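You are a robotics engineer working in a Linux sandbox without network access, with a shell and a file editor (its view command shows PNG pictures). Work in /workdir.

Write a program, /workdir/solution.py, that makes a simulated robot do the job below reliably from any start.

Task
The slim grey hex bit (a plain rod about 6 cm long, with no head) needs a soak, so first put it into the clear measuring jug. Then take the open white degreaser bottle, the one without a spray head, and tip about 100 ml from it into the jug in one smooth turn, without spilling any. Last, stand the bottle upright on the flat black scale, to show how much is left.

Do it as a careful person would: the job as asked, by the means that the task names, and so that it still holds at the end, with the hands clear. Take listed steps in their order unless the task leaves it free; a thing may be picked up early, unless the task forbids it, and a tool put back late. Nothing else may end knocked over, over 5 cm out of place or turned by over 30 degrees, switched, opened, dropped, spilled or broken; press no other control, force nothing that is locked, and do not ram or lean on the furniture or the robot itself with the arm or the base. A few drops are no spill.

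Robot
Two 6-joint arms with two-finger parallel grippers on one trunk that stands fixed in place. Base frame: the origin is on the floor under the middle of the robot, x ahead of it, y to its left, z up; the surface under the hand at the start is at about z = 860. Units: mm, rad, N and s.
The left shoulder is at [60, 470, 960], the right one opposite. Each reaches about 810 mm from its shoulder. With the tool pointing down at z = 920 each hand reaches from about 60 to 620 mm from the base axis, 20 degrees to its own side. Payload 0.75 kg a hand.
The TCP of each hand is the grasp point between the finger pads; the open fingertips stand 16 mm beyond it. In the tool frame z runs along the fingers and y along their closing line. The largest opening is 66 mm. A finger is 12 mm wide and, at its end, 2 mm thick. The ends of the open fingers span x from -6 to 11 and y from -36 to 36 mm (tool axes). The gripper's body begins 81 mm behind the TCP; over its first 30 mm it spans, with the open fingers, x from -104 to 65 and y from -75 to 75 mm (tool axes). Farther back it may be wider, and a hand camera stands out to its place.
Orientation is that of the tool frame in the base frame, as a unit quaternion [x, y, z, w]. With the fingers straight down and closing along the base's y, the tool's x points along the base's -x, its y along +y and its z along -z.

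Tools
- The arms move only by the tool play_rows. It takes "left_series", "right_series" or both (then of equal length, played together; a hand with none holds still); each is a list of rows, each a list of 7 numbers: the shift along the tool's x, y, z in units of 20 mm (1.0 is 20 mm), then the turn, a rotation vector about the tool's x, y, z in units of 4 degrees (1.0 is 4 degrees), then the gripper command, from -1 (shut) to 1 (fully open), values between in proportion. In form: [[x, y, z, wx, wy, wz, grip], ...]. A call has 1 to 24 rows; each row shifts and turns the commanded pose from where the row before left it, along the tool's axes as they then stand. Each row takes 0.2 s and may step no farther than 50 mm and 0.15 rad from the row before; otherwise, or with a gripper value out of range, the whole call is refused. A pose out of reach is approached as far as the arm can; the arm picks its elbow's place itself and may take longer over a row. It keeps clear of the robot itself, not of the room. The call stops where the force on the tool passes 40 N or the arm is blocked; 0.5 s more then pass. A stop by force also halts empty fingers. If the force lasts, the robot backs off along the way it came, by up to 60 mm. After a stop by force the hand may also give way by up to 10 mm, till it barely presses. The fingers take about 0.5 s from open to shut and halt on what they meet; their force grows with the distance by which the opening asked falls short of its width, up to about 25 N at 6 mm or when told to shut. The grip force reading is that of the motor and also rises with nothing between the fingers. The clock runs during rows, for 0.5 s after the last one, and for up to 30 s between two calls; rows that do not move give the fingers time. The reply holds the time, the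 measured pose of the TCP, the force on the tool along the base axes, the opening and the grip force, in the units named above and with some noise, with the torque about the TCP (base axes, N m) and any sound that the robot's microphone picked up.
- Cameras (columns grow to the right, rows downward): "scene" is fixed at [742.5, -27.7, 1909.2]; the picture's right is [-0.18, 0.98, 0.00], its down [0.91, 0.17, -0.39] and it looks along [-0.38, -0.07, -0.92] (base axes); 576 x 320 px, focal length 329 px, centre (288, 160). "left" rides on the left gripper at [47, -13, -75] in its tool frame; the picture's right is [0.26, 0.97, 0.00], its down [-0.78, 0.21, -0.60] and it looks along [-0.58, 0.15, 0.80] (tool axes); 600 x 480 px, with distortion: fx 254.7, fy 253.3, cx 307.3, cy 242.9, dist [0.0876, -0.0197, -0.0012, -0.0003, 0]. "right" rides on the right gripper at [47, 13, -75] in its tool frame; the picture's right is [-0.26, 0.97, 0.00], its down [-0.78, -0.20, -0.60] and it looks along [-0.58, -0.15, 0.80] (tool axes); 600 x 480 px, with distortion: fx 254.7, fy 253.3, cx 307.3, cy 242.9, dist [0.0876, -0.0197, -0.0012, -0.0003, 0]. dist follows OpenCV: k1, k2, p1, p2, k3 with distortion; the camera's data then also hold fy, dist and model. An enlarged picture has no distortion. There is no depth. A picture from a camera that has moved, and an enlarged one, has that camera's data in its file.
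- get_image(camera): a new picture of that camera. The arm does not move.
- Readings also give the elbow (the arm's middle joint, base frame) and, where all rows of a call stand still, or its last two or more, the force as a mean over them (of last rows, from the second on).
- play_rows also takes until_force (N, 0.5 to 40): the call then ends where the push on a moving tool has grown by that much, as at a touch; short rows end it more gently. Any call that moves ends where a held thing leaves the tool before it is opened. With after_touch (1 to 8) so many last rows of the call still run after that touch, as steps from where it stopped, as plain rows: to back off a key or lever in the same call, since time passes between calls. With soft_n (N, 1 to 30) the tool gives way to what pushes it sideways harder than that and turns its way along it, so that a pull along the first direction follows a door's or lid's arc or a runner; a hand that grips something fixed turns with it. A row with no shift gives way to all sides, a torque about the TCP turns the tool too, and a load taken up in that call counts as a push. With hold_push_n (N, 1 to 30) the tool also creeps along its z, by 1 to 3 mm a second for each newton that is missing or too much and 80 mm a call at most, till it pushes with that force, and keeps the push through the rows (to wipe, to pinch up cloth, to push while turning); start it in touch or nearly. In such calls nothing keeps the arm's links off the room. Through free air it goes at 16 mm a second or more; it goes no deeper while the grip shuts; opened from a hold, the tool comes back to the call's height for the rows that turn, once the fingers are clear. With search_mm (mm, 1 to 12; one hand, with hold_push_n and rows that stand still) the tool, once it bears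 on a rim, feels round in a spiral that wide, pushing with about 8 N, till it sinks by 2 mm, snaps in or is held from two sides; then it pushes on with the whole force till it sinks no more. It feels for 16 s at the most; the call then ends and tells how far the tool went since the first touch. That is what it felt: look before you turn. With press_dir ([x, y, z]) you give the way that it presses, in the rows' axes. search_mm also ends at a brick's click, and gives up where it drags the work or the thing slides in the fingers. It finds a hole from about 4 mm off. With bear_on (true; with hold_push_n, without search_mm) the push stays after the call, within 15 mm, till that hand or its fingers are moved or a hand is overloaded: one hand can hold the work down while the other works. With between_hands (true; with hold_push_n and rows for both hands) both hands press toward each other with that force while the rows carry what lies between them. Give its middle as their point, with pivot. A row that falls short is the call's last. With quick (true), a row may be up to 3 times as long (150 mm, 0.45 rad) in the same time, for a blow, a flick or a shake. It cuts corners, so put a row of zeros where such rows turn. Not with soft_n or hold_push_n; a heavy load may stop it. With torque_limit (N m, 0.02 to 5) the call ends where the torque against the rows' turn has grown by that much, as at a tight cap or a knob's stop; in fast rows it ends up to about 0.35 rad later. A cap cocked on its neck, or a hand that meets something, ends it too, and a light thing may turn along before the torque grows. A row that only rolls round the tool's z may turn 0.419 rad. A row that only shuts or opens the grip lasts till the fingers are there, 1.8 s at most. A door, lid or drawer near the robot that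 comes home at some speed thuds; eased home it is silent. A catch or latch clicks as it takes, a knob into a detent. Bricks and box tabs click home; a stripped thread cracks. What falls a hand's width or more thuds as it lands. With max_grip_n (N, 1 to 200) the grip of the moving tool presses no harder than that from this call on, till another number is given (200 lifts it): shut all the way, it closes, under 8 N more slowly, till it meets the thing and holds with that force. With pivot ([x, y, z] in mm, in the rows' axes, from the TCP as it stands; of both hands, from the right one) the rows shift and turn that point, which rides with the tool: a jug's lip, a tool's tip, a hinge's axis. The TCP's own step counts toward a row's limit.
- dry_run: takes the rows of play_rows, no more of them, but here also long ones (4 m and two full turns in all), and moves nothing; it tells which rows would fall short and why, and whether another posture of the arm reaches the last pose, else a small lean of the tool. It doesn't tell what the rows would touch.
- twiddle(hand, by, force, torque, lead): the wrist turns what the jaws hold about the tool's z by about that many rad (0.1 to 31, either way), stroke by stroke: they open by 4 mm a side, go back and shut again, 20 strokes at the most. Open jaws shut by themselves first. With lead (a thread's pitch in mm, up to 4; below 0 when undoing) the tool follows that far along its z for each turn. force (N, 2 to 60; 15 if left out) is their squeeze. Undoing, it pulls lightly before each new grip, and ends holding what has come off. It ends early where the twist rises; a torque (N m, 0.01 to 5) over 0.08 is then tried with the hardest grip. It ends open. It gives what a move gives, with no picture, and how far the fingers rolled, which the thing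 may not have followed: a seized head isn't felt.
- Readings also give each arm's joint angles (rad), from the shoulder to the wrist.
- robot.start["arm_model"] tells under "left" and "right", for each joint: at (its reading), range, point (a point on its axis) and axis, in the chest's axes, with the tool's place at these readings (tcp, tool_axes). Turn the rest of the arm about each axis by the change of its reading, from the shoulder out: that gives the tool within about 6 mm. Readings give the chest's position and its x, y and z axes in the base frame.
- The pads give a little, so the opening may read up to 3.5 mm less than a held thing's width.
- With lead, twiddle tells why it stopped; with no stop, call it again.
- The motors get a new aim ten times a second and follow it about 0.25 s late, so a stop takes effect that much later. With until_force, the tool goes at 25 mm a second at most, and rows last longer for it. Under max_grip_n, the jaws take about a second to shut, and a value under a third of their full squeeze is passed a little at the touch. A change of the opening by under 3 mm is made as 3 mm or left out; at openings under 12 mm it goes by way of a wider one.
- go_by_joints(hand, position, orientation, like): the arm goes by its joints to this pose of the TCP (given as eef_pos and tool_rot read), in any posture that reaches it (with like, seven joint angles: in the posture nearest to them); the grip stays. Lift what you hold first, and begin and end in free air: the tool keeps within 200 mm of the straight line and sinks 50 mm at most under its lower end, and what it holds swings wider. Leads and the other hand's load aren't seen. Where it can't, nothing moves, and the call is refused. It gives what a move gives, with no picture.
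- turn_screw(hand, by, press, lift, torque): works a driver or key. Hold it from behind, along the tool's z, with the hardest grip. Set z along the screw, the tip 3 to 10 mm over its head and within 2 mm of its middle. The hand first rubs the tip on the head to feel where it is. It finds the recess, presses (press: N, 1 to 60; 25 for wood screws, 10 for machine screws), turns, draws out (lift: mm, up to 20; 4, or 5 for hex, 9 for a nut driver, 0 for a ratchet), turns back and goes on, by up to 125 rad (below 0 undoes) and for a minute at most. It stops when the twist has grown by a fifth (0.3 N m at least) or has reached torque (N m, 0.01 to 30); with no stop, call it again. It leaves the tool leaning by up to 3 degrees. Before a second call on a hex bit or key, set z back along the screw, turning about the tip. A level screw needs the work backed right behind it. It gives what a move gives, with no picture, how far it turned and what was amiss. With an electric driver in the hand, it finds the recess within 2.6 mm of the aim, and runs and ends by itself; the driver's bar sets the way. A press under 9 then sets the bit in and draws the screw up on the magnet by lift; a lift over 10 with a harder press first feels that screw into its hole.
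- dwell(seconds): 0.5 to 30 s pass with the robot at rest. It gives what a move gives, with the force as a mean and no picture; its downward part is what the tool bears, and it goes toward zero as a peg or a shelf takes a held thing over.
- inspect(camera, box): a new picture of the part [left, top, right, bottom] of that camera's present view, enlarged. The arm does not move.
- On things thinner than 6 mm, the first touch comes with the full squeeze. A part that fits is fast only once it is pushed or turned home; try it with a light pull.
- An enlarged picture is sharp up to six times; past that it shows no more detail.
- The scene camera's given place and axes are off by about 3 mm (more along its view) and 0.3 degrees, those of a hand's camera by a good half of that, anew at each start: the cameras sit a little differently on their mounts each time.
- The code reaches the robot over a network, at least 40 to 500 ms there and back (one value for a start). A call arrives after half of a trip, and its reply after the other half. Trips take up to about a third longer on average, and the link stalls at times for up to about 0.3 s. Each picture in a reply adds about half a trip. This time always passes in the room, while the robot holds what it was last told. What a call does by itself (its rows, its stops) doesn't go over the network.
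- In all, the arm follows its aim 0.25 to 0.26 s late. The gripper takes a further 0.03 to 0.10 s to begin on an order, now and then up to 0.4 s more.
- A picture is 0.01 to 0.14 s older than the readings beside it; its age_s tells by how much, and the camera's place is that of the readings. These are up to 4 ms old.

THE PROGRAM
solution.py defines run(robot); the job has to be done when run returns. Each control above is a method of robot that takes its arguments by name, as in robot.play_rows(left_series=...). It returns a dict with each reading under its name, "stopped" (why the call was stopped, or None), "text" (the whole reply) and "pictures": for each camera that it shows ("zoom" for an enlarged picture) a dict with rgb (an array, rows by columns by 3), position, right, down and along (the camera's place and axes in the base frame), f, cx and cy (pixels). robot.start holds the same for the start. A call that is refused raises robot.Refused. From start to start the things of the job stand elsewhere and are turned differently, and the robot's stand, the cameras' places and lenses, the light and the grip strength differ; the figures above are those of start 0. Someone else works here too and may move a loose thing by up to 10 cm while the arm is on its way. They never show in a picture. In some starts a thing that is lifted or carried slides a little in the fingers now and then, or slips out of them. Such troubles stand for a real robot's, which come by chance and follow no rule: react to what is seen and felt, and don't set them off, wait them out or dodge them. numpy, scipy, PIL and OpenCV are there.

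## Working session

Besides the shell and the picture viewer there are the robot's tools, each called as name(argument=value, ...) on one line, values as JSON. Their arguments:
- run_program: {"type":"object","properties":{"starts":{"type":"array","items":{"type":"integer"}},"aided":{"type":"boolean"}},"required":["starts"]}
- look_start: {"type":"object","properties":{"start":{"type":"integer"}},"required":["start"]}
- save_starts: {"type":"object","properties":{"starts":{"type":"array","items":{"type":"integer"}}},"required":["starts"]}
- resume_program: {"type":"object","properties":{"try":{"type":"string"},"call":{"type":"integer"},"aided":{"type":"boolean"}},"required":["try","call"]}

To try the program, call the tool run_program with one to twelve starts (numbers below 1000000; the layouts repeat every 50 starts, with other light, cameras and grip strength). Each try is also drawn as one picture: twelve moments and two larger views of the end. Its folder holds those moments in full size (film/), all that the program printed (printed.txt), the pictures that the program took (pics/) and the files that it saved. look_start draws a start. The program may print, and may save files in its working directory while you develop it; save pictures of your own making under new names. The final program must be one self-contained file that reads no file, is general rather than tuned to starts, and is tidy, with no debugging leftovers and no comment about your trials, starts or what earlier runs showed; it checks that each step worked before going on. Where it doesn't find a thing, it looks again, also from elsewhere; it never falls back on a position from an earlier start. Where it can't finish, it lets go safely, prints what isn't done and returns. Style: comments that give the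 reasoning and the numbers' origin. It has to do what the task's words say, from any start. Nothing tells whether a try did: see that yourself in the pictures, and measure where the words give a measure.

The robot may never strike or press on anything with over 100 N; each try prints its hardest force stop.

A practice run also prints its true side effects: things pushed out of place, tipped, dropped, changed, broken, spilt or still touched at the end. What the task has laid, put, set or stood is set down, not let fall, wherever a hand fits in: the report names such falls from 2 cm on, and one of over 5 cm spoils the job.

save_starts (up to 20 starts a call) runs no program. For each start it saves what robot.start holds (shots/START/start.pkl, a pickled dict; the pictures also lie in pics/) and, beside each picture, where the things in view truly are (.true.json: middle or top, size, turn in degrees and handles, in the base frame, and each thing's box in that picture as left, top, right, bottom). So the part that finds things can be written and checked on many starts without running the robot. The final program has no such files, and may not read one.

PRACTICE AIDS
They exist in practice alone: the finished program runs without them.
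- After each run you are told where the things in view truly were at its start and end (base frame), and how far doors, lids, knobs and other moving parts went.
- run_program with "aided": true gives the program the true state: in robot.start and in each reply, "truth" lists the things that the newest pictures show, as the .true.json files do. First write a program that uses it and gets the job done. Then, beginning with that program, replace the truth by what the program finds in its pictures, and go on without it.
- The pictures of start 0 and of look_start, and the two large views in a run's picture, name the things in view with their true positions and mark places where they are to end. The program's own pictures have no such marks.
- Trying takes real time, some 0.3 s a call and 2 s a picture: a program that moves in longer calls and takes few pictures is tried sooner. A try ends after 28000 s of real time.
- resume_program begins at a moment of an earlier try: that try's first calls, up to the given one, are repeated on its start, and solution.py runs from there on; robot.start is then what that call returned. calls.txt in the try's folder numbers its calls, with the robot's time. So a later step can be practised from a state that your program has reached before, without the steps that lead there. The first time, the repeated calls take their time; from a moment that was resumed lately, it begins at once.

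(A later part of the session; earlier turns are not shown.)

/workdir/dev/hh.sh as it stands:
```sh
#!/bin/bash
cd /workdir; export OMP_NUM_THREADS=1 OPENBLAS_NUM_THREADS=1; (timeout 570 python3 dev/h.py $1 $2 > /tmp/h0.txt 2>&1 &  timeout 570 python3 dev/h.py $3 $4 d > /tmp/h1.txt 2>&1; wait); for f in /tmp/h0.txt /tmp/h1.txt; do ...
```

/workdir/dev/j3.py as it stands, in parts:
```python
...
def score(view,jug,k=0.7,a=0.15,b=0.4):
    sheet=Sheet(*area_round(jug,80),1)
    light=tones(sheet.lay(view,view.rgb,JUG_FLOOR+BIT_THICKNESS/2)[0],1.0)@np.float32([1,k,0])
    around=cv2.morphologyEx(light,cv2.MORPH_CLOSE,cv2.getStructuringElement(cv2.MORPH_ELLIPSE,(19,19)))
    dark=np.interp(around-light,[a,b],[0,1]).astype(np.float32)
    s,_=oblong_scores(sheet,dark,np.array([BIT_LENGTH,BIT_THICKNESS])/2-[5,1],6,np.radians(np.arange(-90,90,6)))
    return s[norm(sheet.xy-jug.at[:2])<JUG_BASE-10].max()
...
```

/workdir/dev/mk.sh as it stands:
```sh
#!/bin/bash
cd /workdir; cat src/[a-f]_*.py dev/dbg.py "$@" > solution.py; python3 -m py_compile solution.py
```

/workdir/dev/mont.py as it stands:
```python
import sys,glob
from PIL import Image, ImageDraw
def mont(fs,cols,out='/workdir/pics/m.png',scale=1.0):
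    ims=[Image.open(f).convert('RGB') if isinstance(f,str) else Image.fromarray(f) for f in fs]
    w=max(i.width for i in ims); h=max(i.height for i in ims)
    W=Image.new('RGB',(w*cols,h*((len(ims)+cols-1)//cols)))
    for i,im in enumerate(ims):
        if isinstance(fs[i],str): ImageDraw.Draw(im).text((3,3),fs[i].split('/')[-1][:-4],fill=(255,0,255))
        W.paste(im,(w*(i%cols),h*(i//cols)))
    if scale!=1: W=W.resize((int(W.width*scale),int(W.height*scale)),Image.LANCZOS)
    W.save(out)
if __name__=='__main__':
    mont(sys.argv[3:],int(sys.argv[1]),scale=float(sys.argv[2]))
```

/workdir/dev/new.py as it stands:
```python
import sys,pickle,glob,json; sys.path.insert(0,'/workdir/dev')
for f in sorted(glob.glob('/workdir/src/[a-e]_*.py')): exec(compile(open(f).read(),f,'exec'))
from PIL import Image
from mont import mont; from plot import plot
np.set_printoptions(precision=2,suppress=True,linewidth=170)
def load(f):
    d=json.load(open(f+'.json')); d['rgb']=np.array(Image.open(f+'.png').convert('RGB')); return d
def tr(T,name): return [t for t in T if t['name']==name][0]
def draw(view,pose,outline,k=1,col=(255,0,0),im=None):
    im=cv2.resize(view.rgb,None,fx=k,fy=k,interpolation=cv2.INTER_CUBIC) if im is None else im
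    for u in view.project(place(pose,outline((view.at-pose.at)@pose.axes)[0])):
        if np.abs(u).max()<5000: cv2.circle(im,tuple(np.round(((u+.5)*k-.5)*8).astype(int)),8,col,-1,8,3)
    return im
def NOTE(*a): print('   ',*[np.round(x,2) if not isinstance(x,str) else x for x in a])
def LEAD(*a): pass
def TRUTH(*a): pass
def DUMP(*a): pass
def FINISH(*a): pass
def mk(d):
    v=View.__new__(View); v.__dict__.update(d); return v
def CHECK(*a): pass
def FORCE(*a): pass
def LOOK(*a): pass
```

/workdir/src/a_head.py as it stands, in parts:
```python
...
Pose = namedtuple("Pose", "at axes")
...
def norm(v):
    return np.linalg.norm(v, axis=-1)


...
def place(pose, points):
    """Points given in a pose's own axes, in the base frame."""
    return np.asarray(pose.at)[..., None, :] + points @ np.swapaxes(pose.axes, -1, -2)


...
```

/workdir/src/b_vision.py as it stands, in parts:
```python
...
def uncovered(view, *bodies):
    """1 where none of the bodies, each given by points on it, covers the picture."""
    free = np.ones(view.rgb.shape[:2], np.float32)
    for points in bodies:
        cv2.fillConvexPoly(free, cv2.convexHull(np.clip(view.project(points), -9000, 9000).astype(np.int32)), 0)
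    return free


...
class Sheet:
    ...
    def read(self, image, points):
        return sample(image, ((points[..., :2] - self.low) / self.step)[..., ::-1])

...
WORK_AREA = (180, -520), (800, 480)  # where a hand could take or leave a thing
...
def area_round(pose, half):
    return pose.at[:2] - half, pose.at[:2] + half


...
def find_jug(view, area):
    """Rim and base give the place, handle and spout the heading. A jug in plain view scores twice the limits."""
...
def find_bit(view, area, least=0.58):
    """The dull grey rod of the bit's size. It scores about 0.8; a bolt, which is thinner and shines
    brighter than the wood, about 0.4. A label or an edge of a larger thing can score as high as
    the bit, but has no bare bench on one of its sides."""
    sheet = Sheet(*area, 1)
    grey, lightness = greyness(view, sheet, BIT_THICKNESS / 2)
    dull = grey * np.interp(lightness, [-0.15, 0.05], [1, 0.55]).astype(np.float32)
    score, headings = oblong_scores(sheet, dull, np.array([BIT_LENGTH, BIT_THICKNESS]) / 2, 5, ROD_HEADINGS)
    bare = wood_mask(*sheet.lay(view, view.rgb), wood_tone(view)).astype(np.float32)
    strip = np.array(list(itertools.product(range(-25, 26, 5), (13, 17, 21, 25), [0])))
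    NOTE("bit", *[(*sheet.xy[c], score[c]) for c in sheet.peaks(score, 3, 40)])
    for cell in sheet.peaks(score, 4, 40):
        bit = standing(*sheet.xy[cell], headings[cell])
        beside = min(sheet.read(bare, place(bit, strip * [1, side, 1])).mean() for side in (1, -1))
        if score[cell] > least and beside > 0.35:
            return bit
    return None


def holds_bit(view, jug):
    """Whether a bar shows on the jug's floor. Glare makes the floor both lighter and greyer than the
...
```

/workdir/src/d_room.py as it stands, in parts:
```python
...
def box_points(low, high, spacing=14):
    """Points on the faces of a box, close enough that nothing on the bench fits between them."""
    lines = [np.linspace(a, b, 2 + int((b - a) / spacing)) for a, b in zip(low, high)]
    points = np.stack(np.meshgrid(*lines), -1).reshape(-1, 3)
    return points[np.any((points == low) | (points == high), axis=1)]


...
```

```bash
cd /workdir && cat > dev/j8.py <<'EOF'
exec(open('/workdir/dev/new.py').read())
S=[]
def NOTE(*a): S.append(a)
part=int(sys.argv[1])
data=(pickle.load(open('dev/bitviews0.pkl','rb'))+pickle.load(open('dev/bitviews1.pkl','rb')))[part::2]
for d,ov,bit,views in data:
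    bit=Pose(*bit); row=[]
    for f,v in [(d+'/ov',ov)]+views:
        view=mk(v)
        # paint the true bit over with wood to provoke false finds
        b=find_bit(view,area_round(bit,60))
        r='T' if b is not None and norm(b.at-bit.at)<8 else '-' if b is None else 'X'
        if 'ov' in f or f==views[0][0] or f==views[2][0]:
            m=(1-uncovered(view,place(bit,box_points((-42,-14,0),(42,14,12))))).astype(np.uint8)
            view.rgb=cv2.inpaint(view.rgb,m,3,cv2.INPAINT_TELEA)
            b=find_bit(view,WORK_AREA); r+='.' if b is None else f'FALSE{b.at[:2]}'
        row.append(r)
    j=find_jug(mk(ov),WORK_AREA); holds_bit(mk(ov),j)
    print(d[5:].ljust(18),' '.join(row),'empty %.2f'%S[-1][1],flush=True)
EOF
(OMP_NUM_THREADS=1 python3 dev/j8.py 0 > /tmp/a0.txt 2>&1 &) ; OMP_NUM_THREADS=1 timeout 560 python3 dev/j8.py 1 | paste - -; sleep 15; cat /tmp/a0.txt | paste - -
```

```text
021_start4         T. T. - T. - empty 0.03	022_start123451    T. T. - T. - empty 0.24
022_start70002     T. T. - -. - empty 0.09	028_start103       T. T. - -. - empty 0.03
028_start2         T. T. - -. - empty 0.09	029_start1014      T. -. - T. - empty 0.15
030_start1117      T. T. - T. - empty 0.15	031_start22        T. T. - T. - empty 0.06
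031_start26        T. T. - -. - empty 0.12	021_start19        T. T. - T. - empty 0.14
021_start9         T. T. - T. - empty 0.16	022_start555505    T. T. - -. - empty 0.13
022_start999913    T. T. - T. - empty 0.14	028_start164       T. -. - T. - empty 0.10
028_start267       T. T. - T. - empty 0.09	029_start412       T. -. - T. - empty 0.16
031_start21        T. T. - -. - empty 0.06	031_start25        T. T. T -. - empty 0.11
031_start29        T. T. - T. - empty 0.10	
021_start0         T. T. - T. - empty 0.06	021_start6         T. T. - T. - empty 0.08
022_start424212    T. T. - T. - empty 0.09	022_start9008      T. T. - T. - empty 0.10
028_start160       T. T. - T. - empty 0.07	028_start252       T. T. - -. - empty 0.08
029_start305       T. T. - -. - empty 0.12	031_start20        T. T. - T. - empty 0.11
031_start24        T. T. - T. - empty 0.01	031_start28        T. T. - T. - empty 0.07
021_start53        T. T. - T. - empty 0.08	022_start310010    T. T. - T. - empty 0.09
022_start811       T. T. - T. - empty 0.06	028_start150       T. T. - T. - empty 0.11
028_start218       T. T. - T. - empty 0.12	029_start1066      T. T. - T. - empty 0.13
030_start2015      T. T. - T. - empty 0.11	031_start23        T. T. - T. - empty 0.08
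031_start27        T. T. - T. - empty 0.08	
```

```bash
cd /workdir && python3 - <<'EOF'
def sub(f,a,b):
    s=open(f).read(); assert s.count(a)==1,(f,a,s.count(a)); open(f,'w').write(s.replace(a,b))
V='src/b_vision.py'
sub(V,'''    brighter than the wood, about 0.4. A label or an edge of a larger thing can score as high as
    the bit, but has no bare bench on one of its sides."""''','''    brighter than the wood, about 0.4. A label or an edge of a larger thing can reach 0.65, but
    has no bare bench on one of its sides."""''')
sub(V,"        if score[cell] > least and beside > 0.35:","        if score[cell] > (least if beside > 0.35 else 0.72):")
EOF
python3 dev/final.py; bash dev/hh.sh 0 4 2>&1 | tail -5; bash dev/mk.sh; cat dev/ps.sh
```

```text
unused {'_', '__init__'}
  unused in scale_outline {'eye'}
2011 lines
Traceback (most recent call last):
  File "/workdir/dev/h.py", line 117, in <module>
    for seed in range(int(sys.argv[1]),int(sys.argv[2])):
                      ~~~^^^^^^^^^^^^^
ValueError: invalid literal for int() with base 10: 'd'
#!/bin/bash
for d in "$@"; do echo "== $d"; grep -E "^(tilt [5-9]|tilt 1|volume|estimate|poured|right after|   truth tipped|fill|TROUBLE|take|neck off|caution 0)" /workdir/runs/$d/log.txt | sed -e "s/.*'tilt': \([0-9.]*\).*/TT \1/" -e 's/^\(tilt [0-9.]* [0-9.]*\).*/\1/' -e 's/^\(fill [0-9.]* [0-9.]*\).*/\1/' -e 's/^take bottle \([a-z]* [-0-9.]* [0-9.]*\).*/take \1/' | awk '/^TT/{if(!n++)printf "%s | ",$0; next} /^estimate/{printf "(%.0f/%.0f) ",$2,$3; lag=$5; due=$4; next} /^volume/{printf "%.0f ",$2; next} /^poured/{printf "lag %s due %s %s | ",lag,due,$0; n=0; next} /TROUBLE/{printf "\n   %s\n   ",substr($0,1,120); next} {printf "%s | ",$0} END{print ""}'; done
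```

run_program(starts=[28,78,26], aided=true)

```text
start 28: the program ran to its end; ended at 192 s after 151 calls; force stops 0; side effects: none; picture: runs/032_start28/film.png
truly, at the start (base frame, mm): long hex bit middle [356.0, -50.0, 865.0], turned -90.0 degrees; jug top [356.0, 55.0, 864.0], turned 16.0 degrees; degreaser bottle middle [382.0, -212.0, 954.0], turned -147.0 degrees; measuring jug middle [370.0, 59.0, 932.0], turned 16.0 degrees; kitchen scale pan top [638.0, 50.0, 878.0], turned -90.0 degrees; stem bolt middle [599.0, 433.0, 905.0], turned to 0.0 degrees (shut -720.0, open 760.0); paint brush middle [555.0, -560.0, 868.0], turned -86.0 degrees; handlebar stem middle [586.0, 494.0, 880.0], turned -78.0 degrees; brake lever middle [538.0, 323.0, 868.0], turned -165.0 degrees; grease tin middle [585.0, -360.0, 871.0], turned -90.0 degrees; brake lever arm middle [524.0, 257.0, 867.0], turned to -0.0 degrees (shut 0.0, open 32.0); sponge middle [350.0, 800.0, 876.0]; rag drawer middle [441.0, -510.0, 734.0], slid to 0.0 (shut 0.0, open 340.0)
truly, at the end (base frame, mm): long hex bit middle [347.0, 43.0, 869.0], turned -30.0 degrees; jug top [356.0, 55.0, 864.0], turned 16.0 degrees; degreaser bottle middle [611.0, 27.0, 972.0], turned -141.0 degrees; measuring jug middle [370.0, 59.0, 932.0], turned 16.0 degrees; kitchen scale pan top [638.0, 50.0, 878.0], turned -90.0 degrees; brake lever middle [538.0, 323.0, 868.0], turned -165.0 degrees; handlebar stem middle [586.0, 494.0, 880.0], turned -78.0 degrees; paint brush middle [555.0, -560.0, 868.0], turned -86.0 degrees; brake lever arm middle [524.0, 257.0, 867.0], turned to -0.0 degrees (shut 0.0, open 32.0); grease tin middle [585.0, -360.0, 871.0], turned -90.0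 degrees
truly, parts that move: stem bolt turns from -720 (shut) to 760 (open) degrees: 0 at the start, 0 to 0 on the way, 0 at the end; brake lever arm turns from 0 (shut) to 32 (open) degrees: -0 at the start, -0 to -0 on the way, -0 at the end; rag drawer slides from 0 (shut) to 340 (open) mm: 0 at the start, 0 to 0 on the way, 0 at the end; brake lever screw turns from -720 (shut) to 760 (open) degrees: 0 at the start, 0 to 0 on the way, 0 at the end; kitchen scale tare button slides from 0 (shut) to 2 (open) mm: -0 at the start, -0 to -0 on the way, -0 at the end; rack clamp bolt turns from -720 (shut) to 760 (open) degrees: 0 at the start, 0 to 0 on the way, 0 at the end; front lamp button slides from 0 (shut) to 2 (open) mm: -0 at the start, -0 to -0 on the way, -0 at the end; rear lamp button slides from 0 (shut) to 2 (open) mm: -0 at the start, -0 to -0 on the way, -0 at the end
Done, with about 110 ml in the jug.

start 78: the program ran to its end; ended at 246 s after 137 calls; force stops 0; side effects: none; picture: runs/032_start78/film.png
truly, at the start (base frame, mm): long hex bit middle [356.0, -50.0, 865.0], turned -90.0 degrees; jug top [356.0, 55.0, 864.0], turned 16.0 degrees; degreaser bottle middle [382.0, -212.0, 954.0], turned -147.0 degrees; measuring jug middle [370.0, 59.0, 932.0], turned 16.0 degrees; kitchen scale pan top [638.0, 50.0, 878.0], turned -90.0 degrees; stem bolt middle [599.0, 433.0, 905.0], turned to 0.0 degrees (shut -720.0, open 760.0); paint brush middle [555.0, -560.0, 868.0], turned -86.0 degrees; handlebar stem middle [586.0, 494.0, 880.0], turned -78.0 degrees; brake lever middle [538.0, 323.0, 868.0], turned -165.0 degrees; grease tin middle [585.0, -360.0, 871.0], turned -90.0 degrees; brake lever arm middle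 [524.0, 257.0, 867.0], turned to -0.0 degrees (shut 0.0, open 32.0); sponge middle [350.0, 800.0, 876.0]; rag drawer middle [441.0, -510.0, 734.0], slid to 0.0 (shut 0.0, open 340.0)
truly, at the end (base frame, mm): long hex bit middle [350.0, 43.0, 869.0], turned -29.0 degrees; jug top [356.0, 55.0, 864.0], turned 16.0 degrees; degreaser bottle middle [622.0, 27.0, 972.0], turned -152.0 degrees; measuring jug middle [370.0, 59.0, 932.0], turned 16.0 degrees; handlebar stem middle [586.0, 494.0, 880.0], turned -78.0 degrees; brake lever middle [538.0, 323.0, 868.0], turned -165.0 degrees; paint brush middle [555.0, -560.0, 868.0], turned -86.0 degrees; brake lever arm middle [524.0, 257.0, 867.0], turned to -0.0 degrees (shut 0.0, open 32.0); grease tin middle [585.0, -360.0, 871.0], turned -90.0 degrees
truly, parts that move: stem bolt turns from -720 (shut) to 760 (open) degrees: 0 at the start, 0 to 0 on the way, 0 at the end; brake lever arm turns from 0 (shut) to 32 (open) degrees: -0 at the start, -0 to -0 on the way, -0 at the end; rag drawer slides from 0 (shut) to 340 (open) mm: 0 at the start, 0 to 0 on the way, 0 at the end; brake lever screw turns from -720 (shut) to 760 (open) degrees: 0 at the start, 0 to 0 on the way, 0 at the end; kitchen scale tare button slides from 0 (shut) to 2 (open) mm: -0 at the start, -0 to -0 on the way, -0 at the end; rack clamp bolt turns from -720 (shut) to 760 (open) degrees: 0 at the start, 0 to 0 on the way, 0 at the end; front lamp button slides from 0 (shut) to 2 (open) mm: -0 at the start, -0 to -0 on the way, -0 at the end; rear lamp button slides from 0 (shut) to 2 (open) mm: -0 at the start, -0 to -0 on the way, -0 at the end
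Done, with about 115 ml in the jug.

start 26: the program ran to its end; ended at 215 s after 143 calls; force stops 0; side effects: none; picture: runs/032_start26/film.png
truly, at the start (base frame, mm): long hex bit middle [306.0, -50.0, 865.0], turned -90.0 degrees; jug top [300.0, 199.0, 864.0], turned 35.0 degrees; degreaser bottle middle [337.0, -123.0, 954.0], turned -103.0 degrees; measuring jug middle [312.0, 207.0, 932.0], turned 35.0 degrees; kitchen scale pan top [588.0, 50.0, 878.0], turned -90.0 degrees; paint brush middle [505.0, -560.0, 868.0], turned -86.0 degrees; grease tin middle [535.0, -360.0, 871.0], turned -90.0 degrees; brake lever screw middle [473.0, 319.0, 881.0], turned to 0.0 degrees (shut -720.0, open 760.0); brake lever arm middle [474.0, 257.0, 867.0], turned to -0.0 degrees (shut 0.0, open 32.0); brake lever middle [488.0, 323.0, 868.0], turned -165.0 degrees; spare seat post middle [588.0, -654.0, 874.0], turned -90.0 degrees; sanding block middle [550.0, -240.0, 875.0], turned 0.0 degrees; bike bottle cap middle [700.0, -650.0, 1065.0], turned -82.0 degrees
truly, at the end (base frame, mm): jug top [300.0, 199.0, 864.0], turned 35.0 degrees; degreaser bottle middle [587.0, 46.0, 972.0], turned -49.0 degrees; measuring jug middle [312.0, 207.0, 932.0], turned 35.0 degrees; kitchen scale pan top [588.0, 50.0, 878.0], turned -90.0 degrees; handlebar stem middle [536.0, 494.0, 880.0], turned -78.0 degrees; paint brush middle [505.0, -560.0, 868.0], turned -86.0 degrees; brake lever middle [488.0, 323.0, 868.0], turned -165.0 degrees; grease tin middle [535.0, -360.0, 871.0], turned -90.0 degrees; brake lever arm middle [474.0, 257.0, 867.0], turned to -0.0 degrees (shut 0.0, open 32.0); sponge middle [300.0, 800.0, 876.0]; spare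 crank arm middle [621.0, 464.0, 870.0], turned -96.0 degrees; spare seat post middle [588.0, -654.0, 874.0], turned -90.0 degrees; sanding block middle [550.0, -240.0, 875.0], turned 0.0 degrees
truly, parts that move: brake lever screw turns from -720 (shut) to 760 (open) degrees: 0 at the start, 0 to 0 on the way, 0 at the end; brake lever arm turns from 0 (shut) to 32 (open) degrees: -0 at the start, -0 to -0 on the way, -0 at the end; stem bolt turns from -720 (shut) to 760 (open) degrees: 0 at the start, 0 to 0 on the way, 0 at the end; rack clamp bolt turns from -720 (shut) to 760 (open) degrees: 0 at the start, 0 to 0 on the way, 0 at the end; kitchen scale tare button slides from 0 (shut) to 2 (open) mm: -0 at the start, -0 to -0 on the way, -0 at the end; rear lamp button slides from 0 (shut) to 2 (open) mm: -0 at the start, -0 to -0 on the way, -0 at the end; front lamp button slides from 0 (shut) to 2 (open) mm: -0 at the start, -0 to -0 on the way, -0 at the end; crank bolt turns from -720 (shut) to 760 (open) degrees: 0 at the start, 0 to 0 on the way, 0 at the end
Done, with about 98 ml in the jug.
```

```bash
cd /workdir && bash dev/ps.sh 032_start28 032_start78 032_start26; grep -H "bar in jug" runs/032*/log.txt; cat dev/disp.py; python3 dev/disp.py 032_start28 032_start78 032_start26; cat src/b_zliquid.py
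```

```text
== 032_start28
fill 65.5 0.06 | take right -25.0 0.0 | neck off 0.31 13.45 27.2 | tilt 95.0 94.8 | (53/35) 54 TT 94 | (48/30) 76 (60/30) 61 (60/28) 68 (62/26) 63 (63/24) 67 (64/22) 69 (66/21) 71 (68/20) 72 (70/19) 77 (72/18) 79 (75/17) 79 (77/16) 83 (80/16) 84 (82/15) 86 (84/14) 89 (86/14) 89 (88/13) 89 (90/13) 92 (92/12) 92 (93/12) 97 (96/11) lag 0.12 due 0.08 poured 109.97 | caution 0.6 | 
== 032_start78
fill 65.0 0.05 | take right 25.0 0.0 | neck off -0.71 11.7 27.5 | tilt 95.1 93.79 | (49/26) 64 TT 94 | (63/20) 76 (75/16) 83 (83/13) 89 (90/11) 95 (97/9) lag 0.55 due 0.04 poured 114.87 | caution 0.6 | 
== 032_start26
fill 66.0 0.05 | take left -48.0 0.0 | neck off -0.72 10.58 26.9 | tilt 94.9 93.02 | (37/27) 47 TT 93 | (38/22) 51 (42/20) 57 (47/19) 55 (48/17) tilt 93.88 94.65 | 81 (80/19) 83 (84/17) 90 (89/16) 95 (94/15) lag 0.21 due 0.12 poured 97.57 | 
runs/032_start26/log.txt:bar in jug 0.72
runs/032_start28/log.txt:bar in jug 0.79
runs/032_start78/log.txt:bar in jug 0.79
exec(open('/workdir/dev/new.py').read())
ims=[]
for d in sys.argv[1:]:
    try: im=np.array(Image.open(f'runs/{d}/display.png'))
    except Exception: im=np.zeros((320,576,3),np.uint8)
    im=cv2.resize(im,(360,200)); cv2.putText(im,d,(4,18),0,.6,(255,0,0),2); ims.append(im)
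mont(ims,4,scale=1)


# ----------------------------------------------------------------------------------- the liquid

BORE, BOTTLE_FLOOR, NECK_FOOT = 34.0, 2.0, 169.0  # the bottle inside; its wall is 1 mm thick
JUG_BORE, JUG_TAPER = JUG_BASE - 1.5, (JUG_RIM - JUG_BASE) / JUG_HEIGHT  # the jug inside


def tint(rgb):
    """Green over red, as a logarithm: the degreaser takes the red out of whatever lies behind it."""
    smooth = np.log(blur(rgb, 1.0) + 6)
    return smooth[..., 1] - smooth[..., 0]


def rise(profiles, half):
    """Along the first axis, the mean of so many values after each place less that of those before."""
    return correlate1d(profiles, np.r_[[-1] * half, 0, [1] * half] / half, axis=0, mode="nearest")


def read_fill(view, bottle):
    """The ml in the upright bottle, from the liquid's edge on the far wall as it shows through the
    mouth; or None."""
    eye = (view.at - bottle.at) @ bottle.axes
    heights = np.arange(130, 5, -0.5)
    wall = BORE * level(heading_of(-eye) + np.linspace(-0.5, 0.5, 41)) + heights[:, None, None] * UP
    shows = np.all([norm((eye + (wall - eye) * (z - eye[2]) / (wall[..., 2:] - eye[2]))[..., :2]) < MOUTH_RADIUS - 1
                    for z in (NECK_FOOT, BOTTLE_HEIGHT)], 0)
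    rows = shows.sum(1) > 8
    if rows.sum() < 40:
        return None
    profile = (sample(tint(view.rgb), view.project(place(bottle, wall))) * shows)[rows].sum(1) / shows[rows].sum(1)
    steps = rise(profile, 10)
    NOTE("fill", heights[rows][steps.argmax()], steps.max(), heights[rows][[0, -1]])
    if steps.max() < 0.033:  # the liquid's edge makes a step of about 0.055, shading up to half of that
        return None
    return np.pi * BORE ** 2 * (heights[rows][steps.argmax()] - BOTTLE_FLOOR) / 1000


def read_jug(view, jug):
    """The ml in the jug, seen from the side, or 0 if no pool shows. Its depth is taken between its own
    lower edge and its surface all round the wall, so that neither the camera's error nor waves count much."""
    heights = np.arange(-8, 36, 0.25)
    bore = JUG_BORE + JUG_TAPER * np.maximum(heights, 0)
    arc = level(heading_of(jug.at - view.at) + np.linspace(-1.1, 1.1, 80)) * bore[:, None, None]
    far, near = view.project(jug.at + np.array([arc, -arc]) + heights[:, None, None] * UP)
    tinted, greenness = tint(view.rgb), tones(view.rgb, 1.0)[..., 2]

    def edge(image, wall, sign):
        """At each height, the share of the wall along which the image clearly rises (1) or falls (-1)."""
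        return np.clip(sign * rise(sample(image, wall), 8) / 0.25, 0, 1).mean(1)

    def middle(strength):
        """The middle of the highest hump, which waves make wide."""
        peak = heights[gaussian_filter1d(strength, 4).argmax()]
        near_peak = np.abs(heights - peak) < 3
        return np.average(heights[near_peak], weights=(strength[near_peak] - strength[near_peak].min()) ** 2 + 1e-9)

    floor = edge(tinted, near, 1) * (heights < 12)
    NOTE("floor", floor.max())
    if floor.max() < 0.35:
        return 0.0
    surface = (edge(tinted, far, -1) + edge(greenness, near, -1)) * (heights > middle(floor) + 1)
    depth = middle(surface) - middle(floor)
    NOTE("gauge", middle(floor), floor.max(), surface.max())
    return np.pi * (JUG_BORE + JUG_TAPER * (JUG_FLOOR + depth / 2)) ** 2 * depth / 1000


def head_table():
    """How high the liquid stands over the mouth's lower lip, as a function of tilt and ml in the bottle."""
    height, across = np.meshgrid(np.arange(BOTTLE_FLOOR + 1, BOTTLE_HEIGHT, 2), np.arange(-BORE, BORE, 0.5) + 0.25)
    cells = 2 * np.sqrt(np.maximum((bottle_radius(height) - 1) ** 2 - across ** 2, 0)).ravel() / 1000
    tilts, volumes, heads = np.radians(np.arange(0, 120, 1.0)), np.arange(0, 560, 4.0), []
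    for tilt in tilts:
        over_lip = ((height - BOTTLE_HEIGHT) * np.cos(tilt) - (across - MOUTH_RADIUS) * np.sin(tilt)).ravel()
        order = over_lip.argsort()
        heads.append(np.interp(volumes, np.cumsum(cells[order]), over_lip[order]))
    return RegularGridInterpolator((tilts, volumes), heads, bounds_error=False, fill_value=0)


class Stream:
    """Reckons what runs into the jug. The lip is a weir, whose flow goes with the square of the head.
    A degree of tilt is worth some 15 ml, so the sum is kept for many errors of the tilt at once,
    and the readings of the jug decide between them."""

    WEIR = 0.245  # ml/s at a head of 1 mm: a round weir of the mouth's size, with a coefficient of 0.45
    ERRORS = np.radians(np.linspace(-4, 4, 81))
    USUAL_ERROR, LIKELY_ERROR = np.radians([-0.3, 0.7])  # the pads give way to the bottle's weight
    SCATTER, OFFSET = 4.0, 3.0  # ml: what waves do to one reading, and the viewpoint to all of them
    MEMORY = 0.6  # s; the deeper the pool, the better it reads, so older readings fade

    def __init__(self, in_bottle, in_jug):
        self.head, self.total = head_table(), in_bottle + in_jug
        self.volumes, self.flows = np.full(len(self.ERRORS), float(in_jug)), np.zeros(len(self.ERRORS))
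        self.misses = np.zeros((3, len(self.ERRORS)))  # of the readings: count, sum, sum of squares

    def tilt_for(self, volume, flow):
        """The least tilt at which so many ml/s still run when the jug has that volume."""
        tilts = np.radians(np.arange(20, 110, 0.1))
        enough = self.head((tilts, self.total - volume)) > np.sqrt(flow / self.WEIR)
        return tilts[enough.argmax() if enough.any() else -1]

    def run(self, tilts, seconds):
        """So much time passes, while the bottle goes evenly from one of the tilts to the next."""
        steps = int(seconds / 0.05) + 1
        for tilt in np.interp(np.linspace(0, 1, steps), np.linspace(0, 1, len(tilts)), tilts):
            self.flows = self.WEIR * np.maximum(self.head((tilt + self.ERRORS, self.total - self.volumes)), 0) ** 2
            self.volumes = self.volumes + self.flows * seconds / steps
        self.misses *= np.exp(-seconds / self.MEMORY)

    def note(self, reading):
        """Wave crests make a shallow pool look deeper; the line is the gauge's calibration by weight."""
        if reading:
            self.misses += (reading - (27 + 0.72 * self.volumes)) ** np.arange(3)[:, None]

    def estimate(self):
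        """The ml in the jug and the ml/s that are running."""
        count, total, squares = self.misses
        misfit = (squares - total ** 2 / (count + (self.SCATTER / self.OFFSET) ** 2)) / self.SCATTER ** 2
        misfit += ((self.ERRORS - self.USUAL_ERROR) / self.LIKELY_ERROR) ** 2
        return np.average([self.volumes, self.flows], 1, np.exp((misfit.min() - misfit) / 2))
```

View /workdir/pics/m.png

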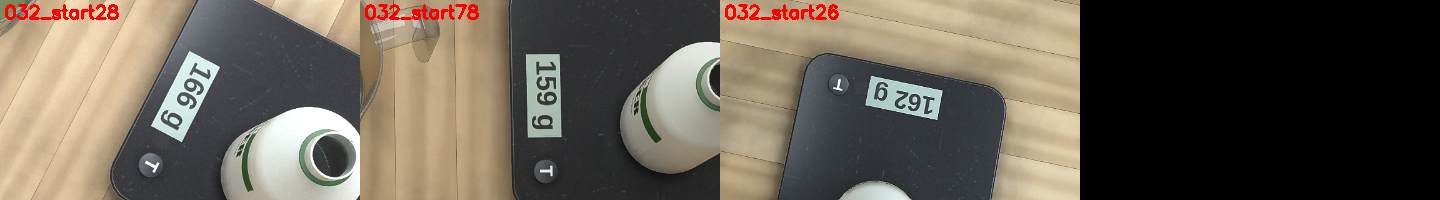

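```bash
cd /workdir && grep -H "^fill" runs/*/log.txt | sed 's/runs\///; s/\/log.txt:fill//' | awk '{printf "%s %s %s | ",$1,$2,$3} END{print ""}'; grep -l "too little" runs/*/printed.txt; cat dev/x32.py | head -40; ls dev/x*.py; grep -n "264" dev/*.py | head
```

```text
015_start0 65.0 0.04 | 015_start8 65.5 0.05 | 016_start2 65.5 0.06 | 017_start1 66.0 0.04 | 017_start3 65.5 0.06 | 017_start4 66.5 0.05 | 019_start19 65.5 0.06 | 019_start4 65.0 0.05 | 019_start53 65.5 0.05 | 019_start7 65.0 0.06 | 021_start0 65.5 0.05 | 021_start19 65.0 0.06 | 021_start4 65.0 0.05 | 021_start53 65.0 0.05 | 021_start6 65.5 0.06 | 021_start9 65.5 0.05 | 022_start123451 65.0 0.06 | 022_start310010 65.5 0.06 | 022_start424212 65.0 0.06 | 022_start555505 65.5 0.05 | 022_start70002 65.5 0.05 | 022_start811 65.5 0.04 | 022_start9008 64.5 0.05 | 022_start999913 65.0 0.05 | 028_start103 65.0 0.06 | 028_start150 65.0 0.05 | 028_start160 65.5 0.06 | 028_start160 40.0 0.07 | 028_start164 65.0 0.06 | 028_start2 65.0 0.06 | 028_start218 65.5 0.06 | 028_start252 65.0 0.05 | 028_start267 66.0 0.06 | 029_start1014 65.0 0.06 | 029_start1066 65.5 0.06 | 029_start305 65.5 0.05 | 029_start412 65.0 0.06 | 030_start1117 65.5 0.06 | 030_start2015 65.5 0.05 | 032_start26 66.0 0.05 | 032_start28 65.5 0.06 | 032_start78 65.0 0.05 | 
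runs/028_start160/printed.txt

# dev only: a much steeper pour, as a nearly empty bottle would need
WANTED=200.; TOLERANCE=80.
def _note(self,reading):
    if reading: self.misses+=(reading-(self.volumes+np.maximum(27-.28*self.volumes,0)))**np.arange(3)[:,None]
Stream.note=_note
dev/x1.py
dev/x2.py
dev/x3.py
dev/x30.py
dev/x31.py
dev/x32.py
dev/x4.py
dev/g8.py:17:    out[d]=dict(ts=np.array(ts),vols=np.array(vols),nud=nud,back=back,V=264-g,tl=tl,lag=lag)
dev/g8.py:18:    print(d,'lag',round(lag,2),L,'dw',round(C[k][0]-C[k0][0],1),'tipdur',round(C[i][0]-C[i-1][0],1),np.round(ts,1),np.round(vols),np.round(nud,1),'back',round(back,1),264-g,[t[1] for t in tl[:-1]])
dev/h.py:28:        s.T=dict(bit=standing(*(bit+getattr(s,'db',0))),jug=standing(*jug,np.radians(yaw)),bottle=standing(*bot),scale=standing(*(bit+[264,100])))
dev/h.py:80:        w&=~np.all(np.abs(xy-[264,100])<SCALE_HALF+4,-1); w&=xy[...,0]<300
dev/p1.py:19:    out[d]=dict(ts=np.array(ts),vols=np.array(vols),nud=nud,back=back,V=264-g,tl=tl,lag=lag,rows=23)
dev/p1.py:20:    print(d,'lag',lag,'tipdur',round(C[i][0]-C[i-1][0],1),np.round(ts,1),np.round(vols),np.round(nud,1),'back',round(back,1),264-g,[t[1] for t in tl[:-1]])
```

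```bash
cd /workdir && python3 dev/final.py && cp -r src src_bak_033 && grep -nE "NOTE|TRUTH|DUMP|DEV|truth|open\(" solution.py; wc -l solution.py
```

```text
unused {'__init__', '_'}
  unused in scale_outline {'eye'}
2011 lines
2011 solution.py
```

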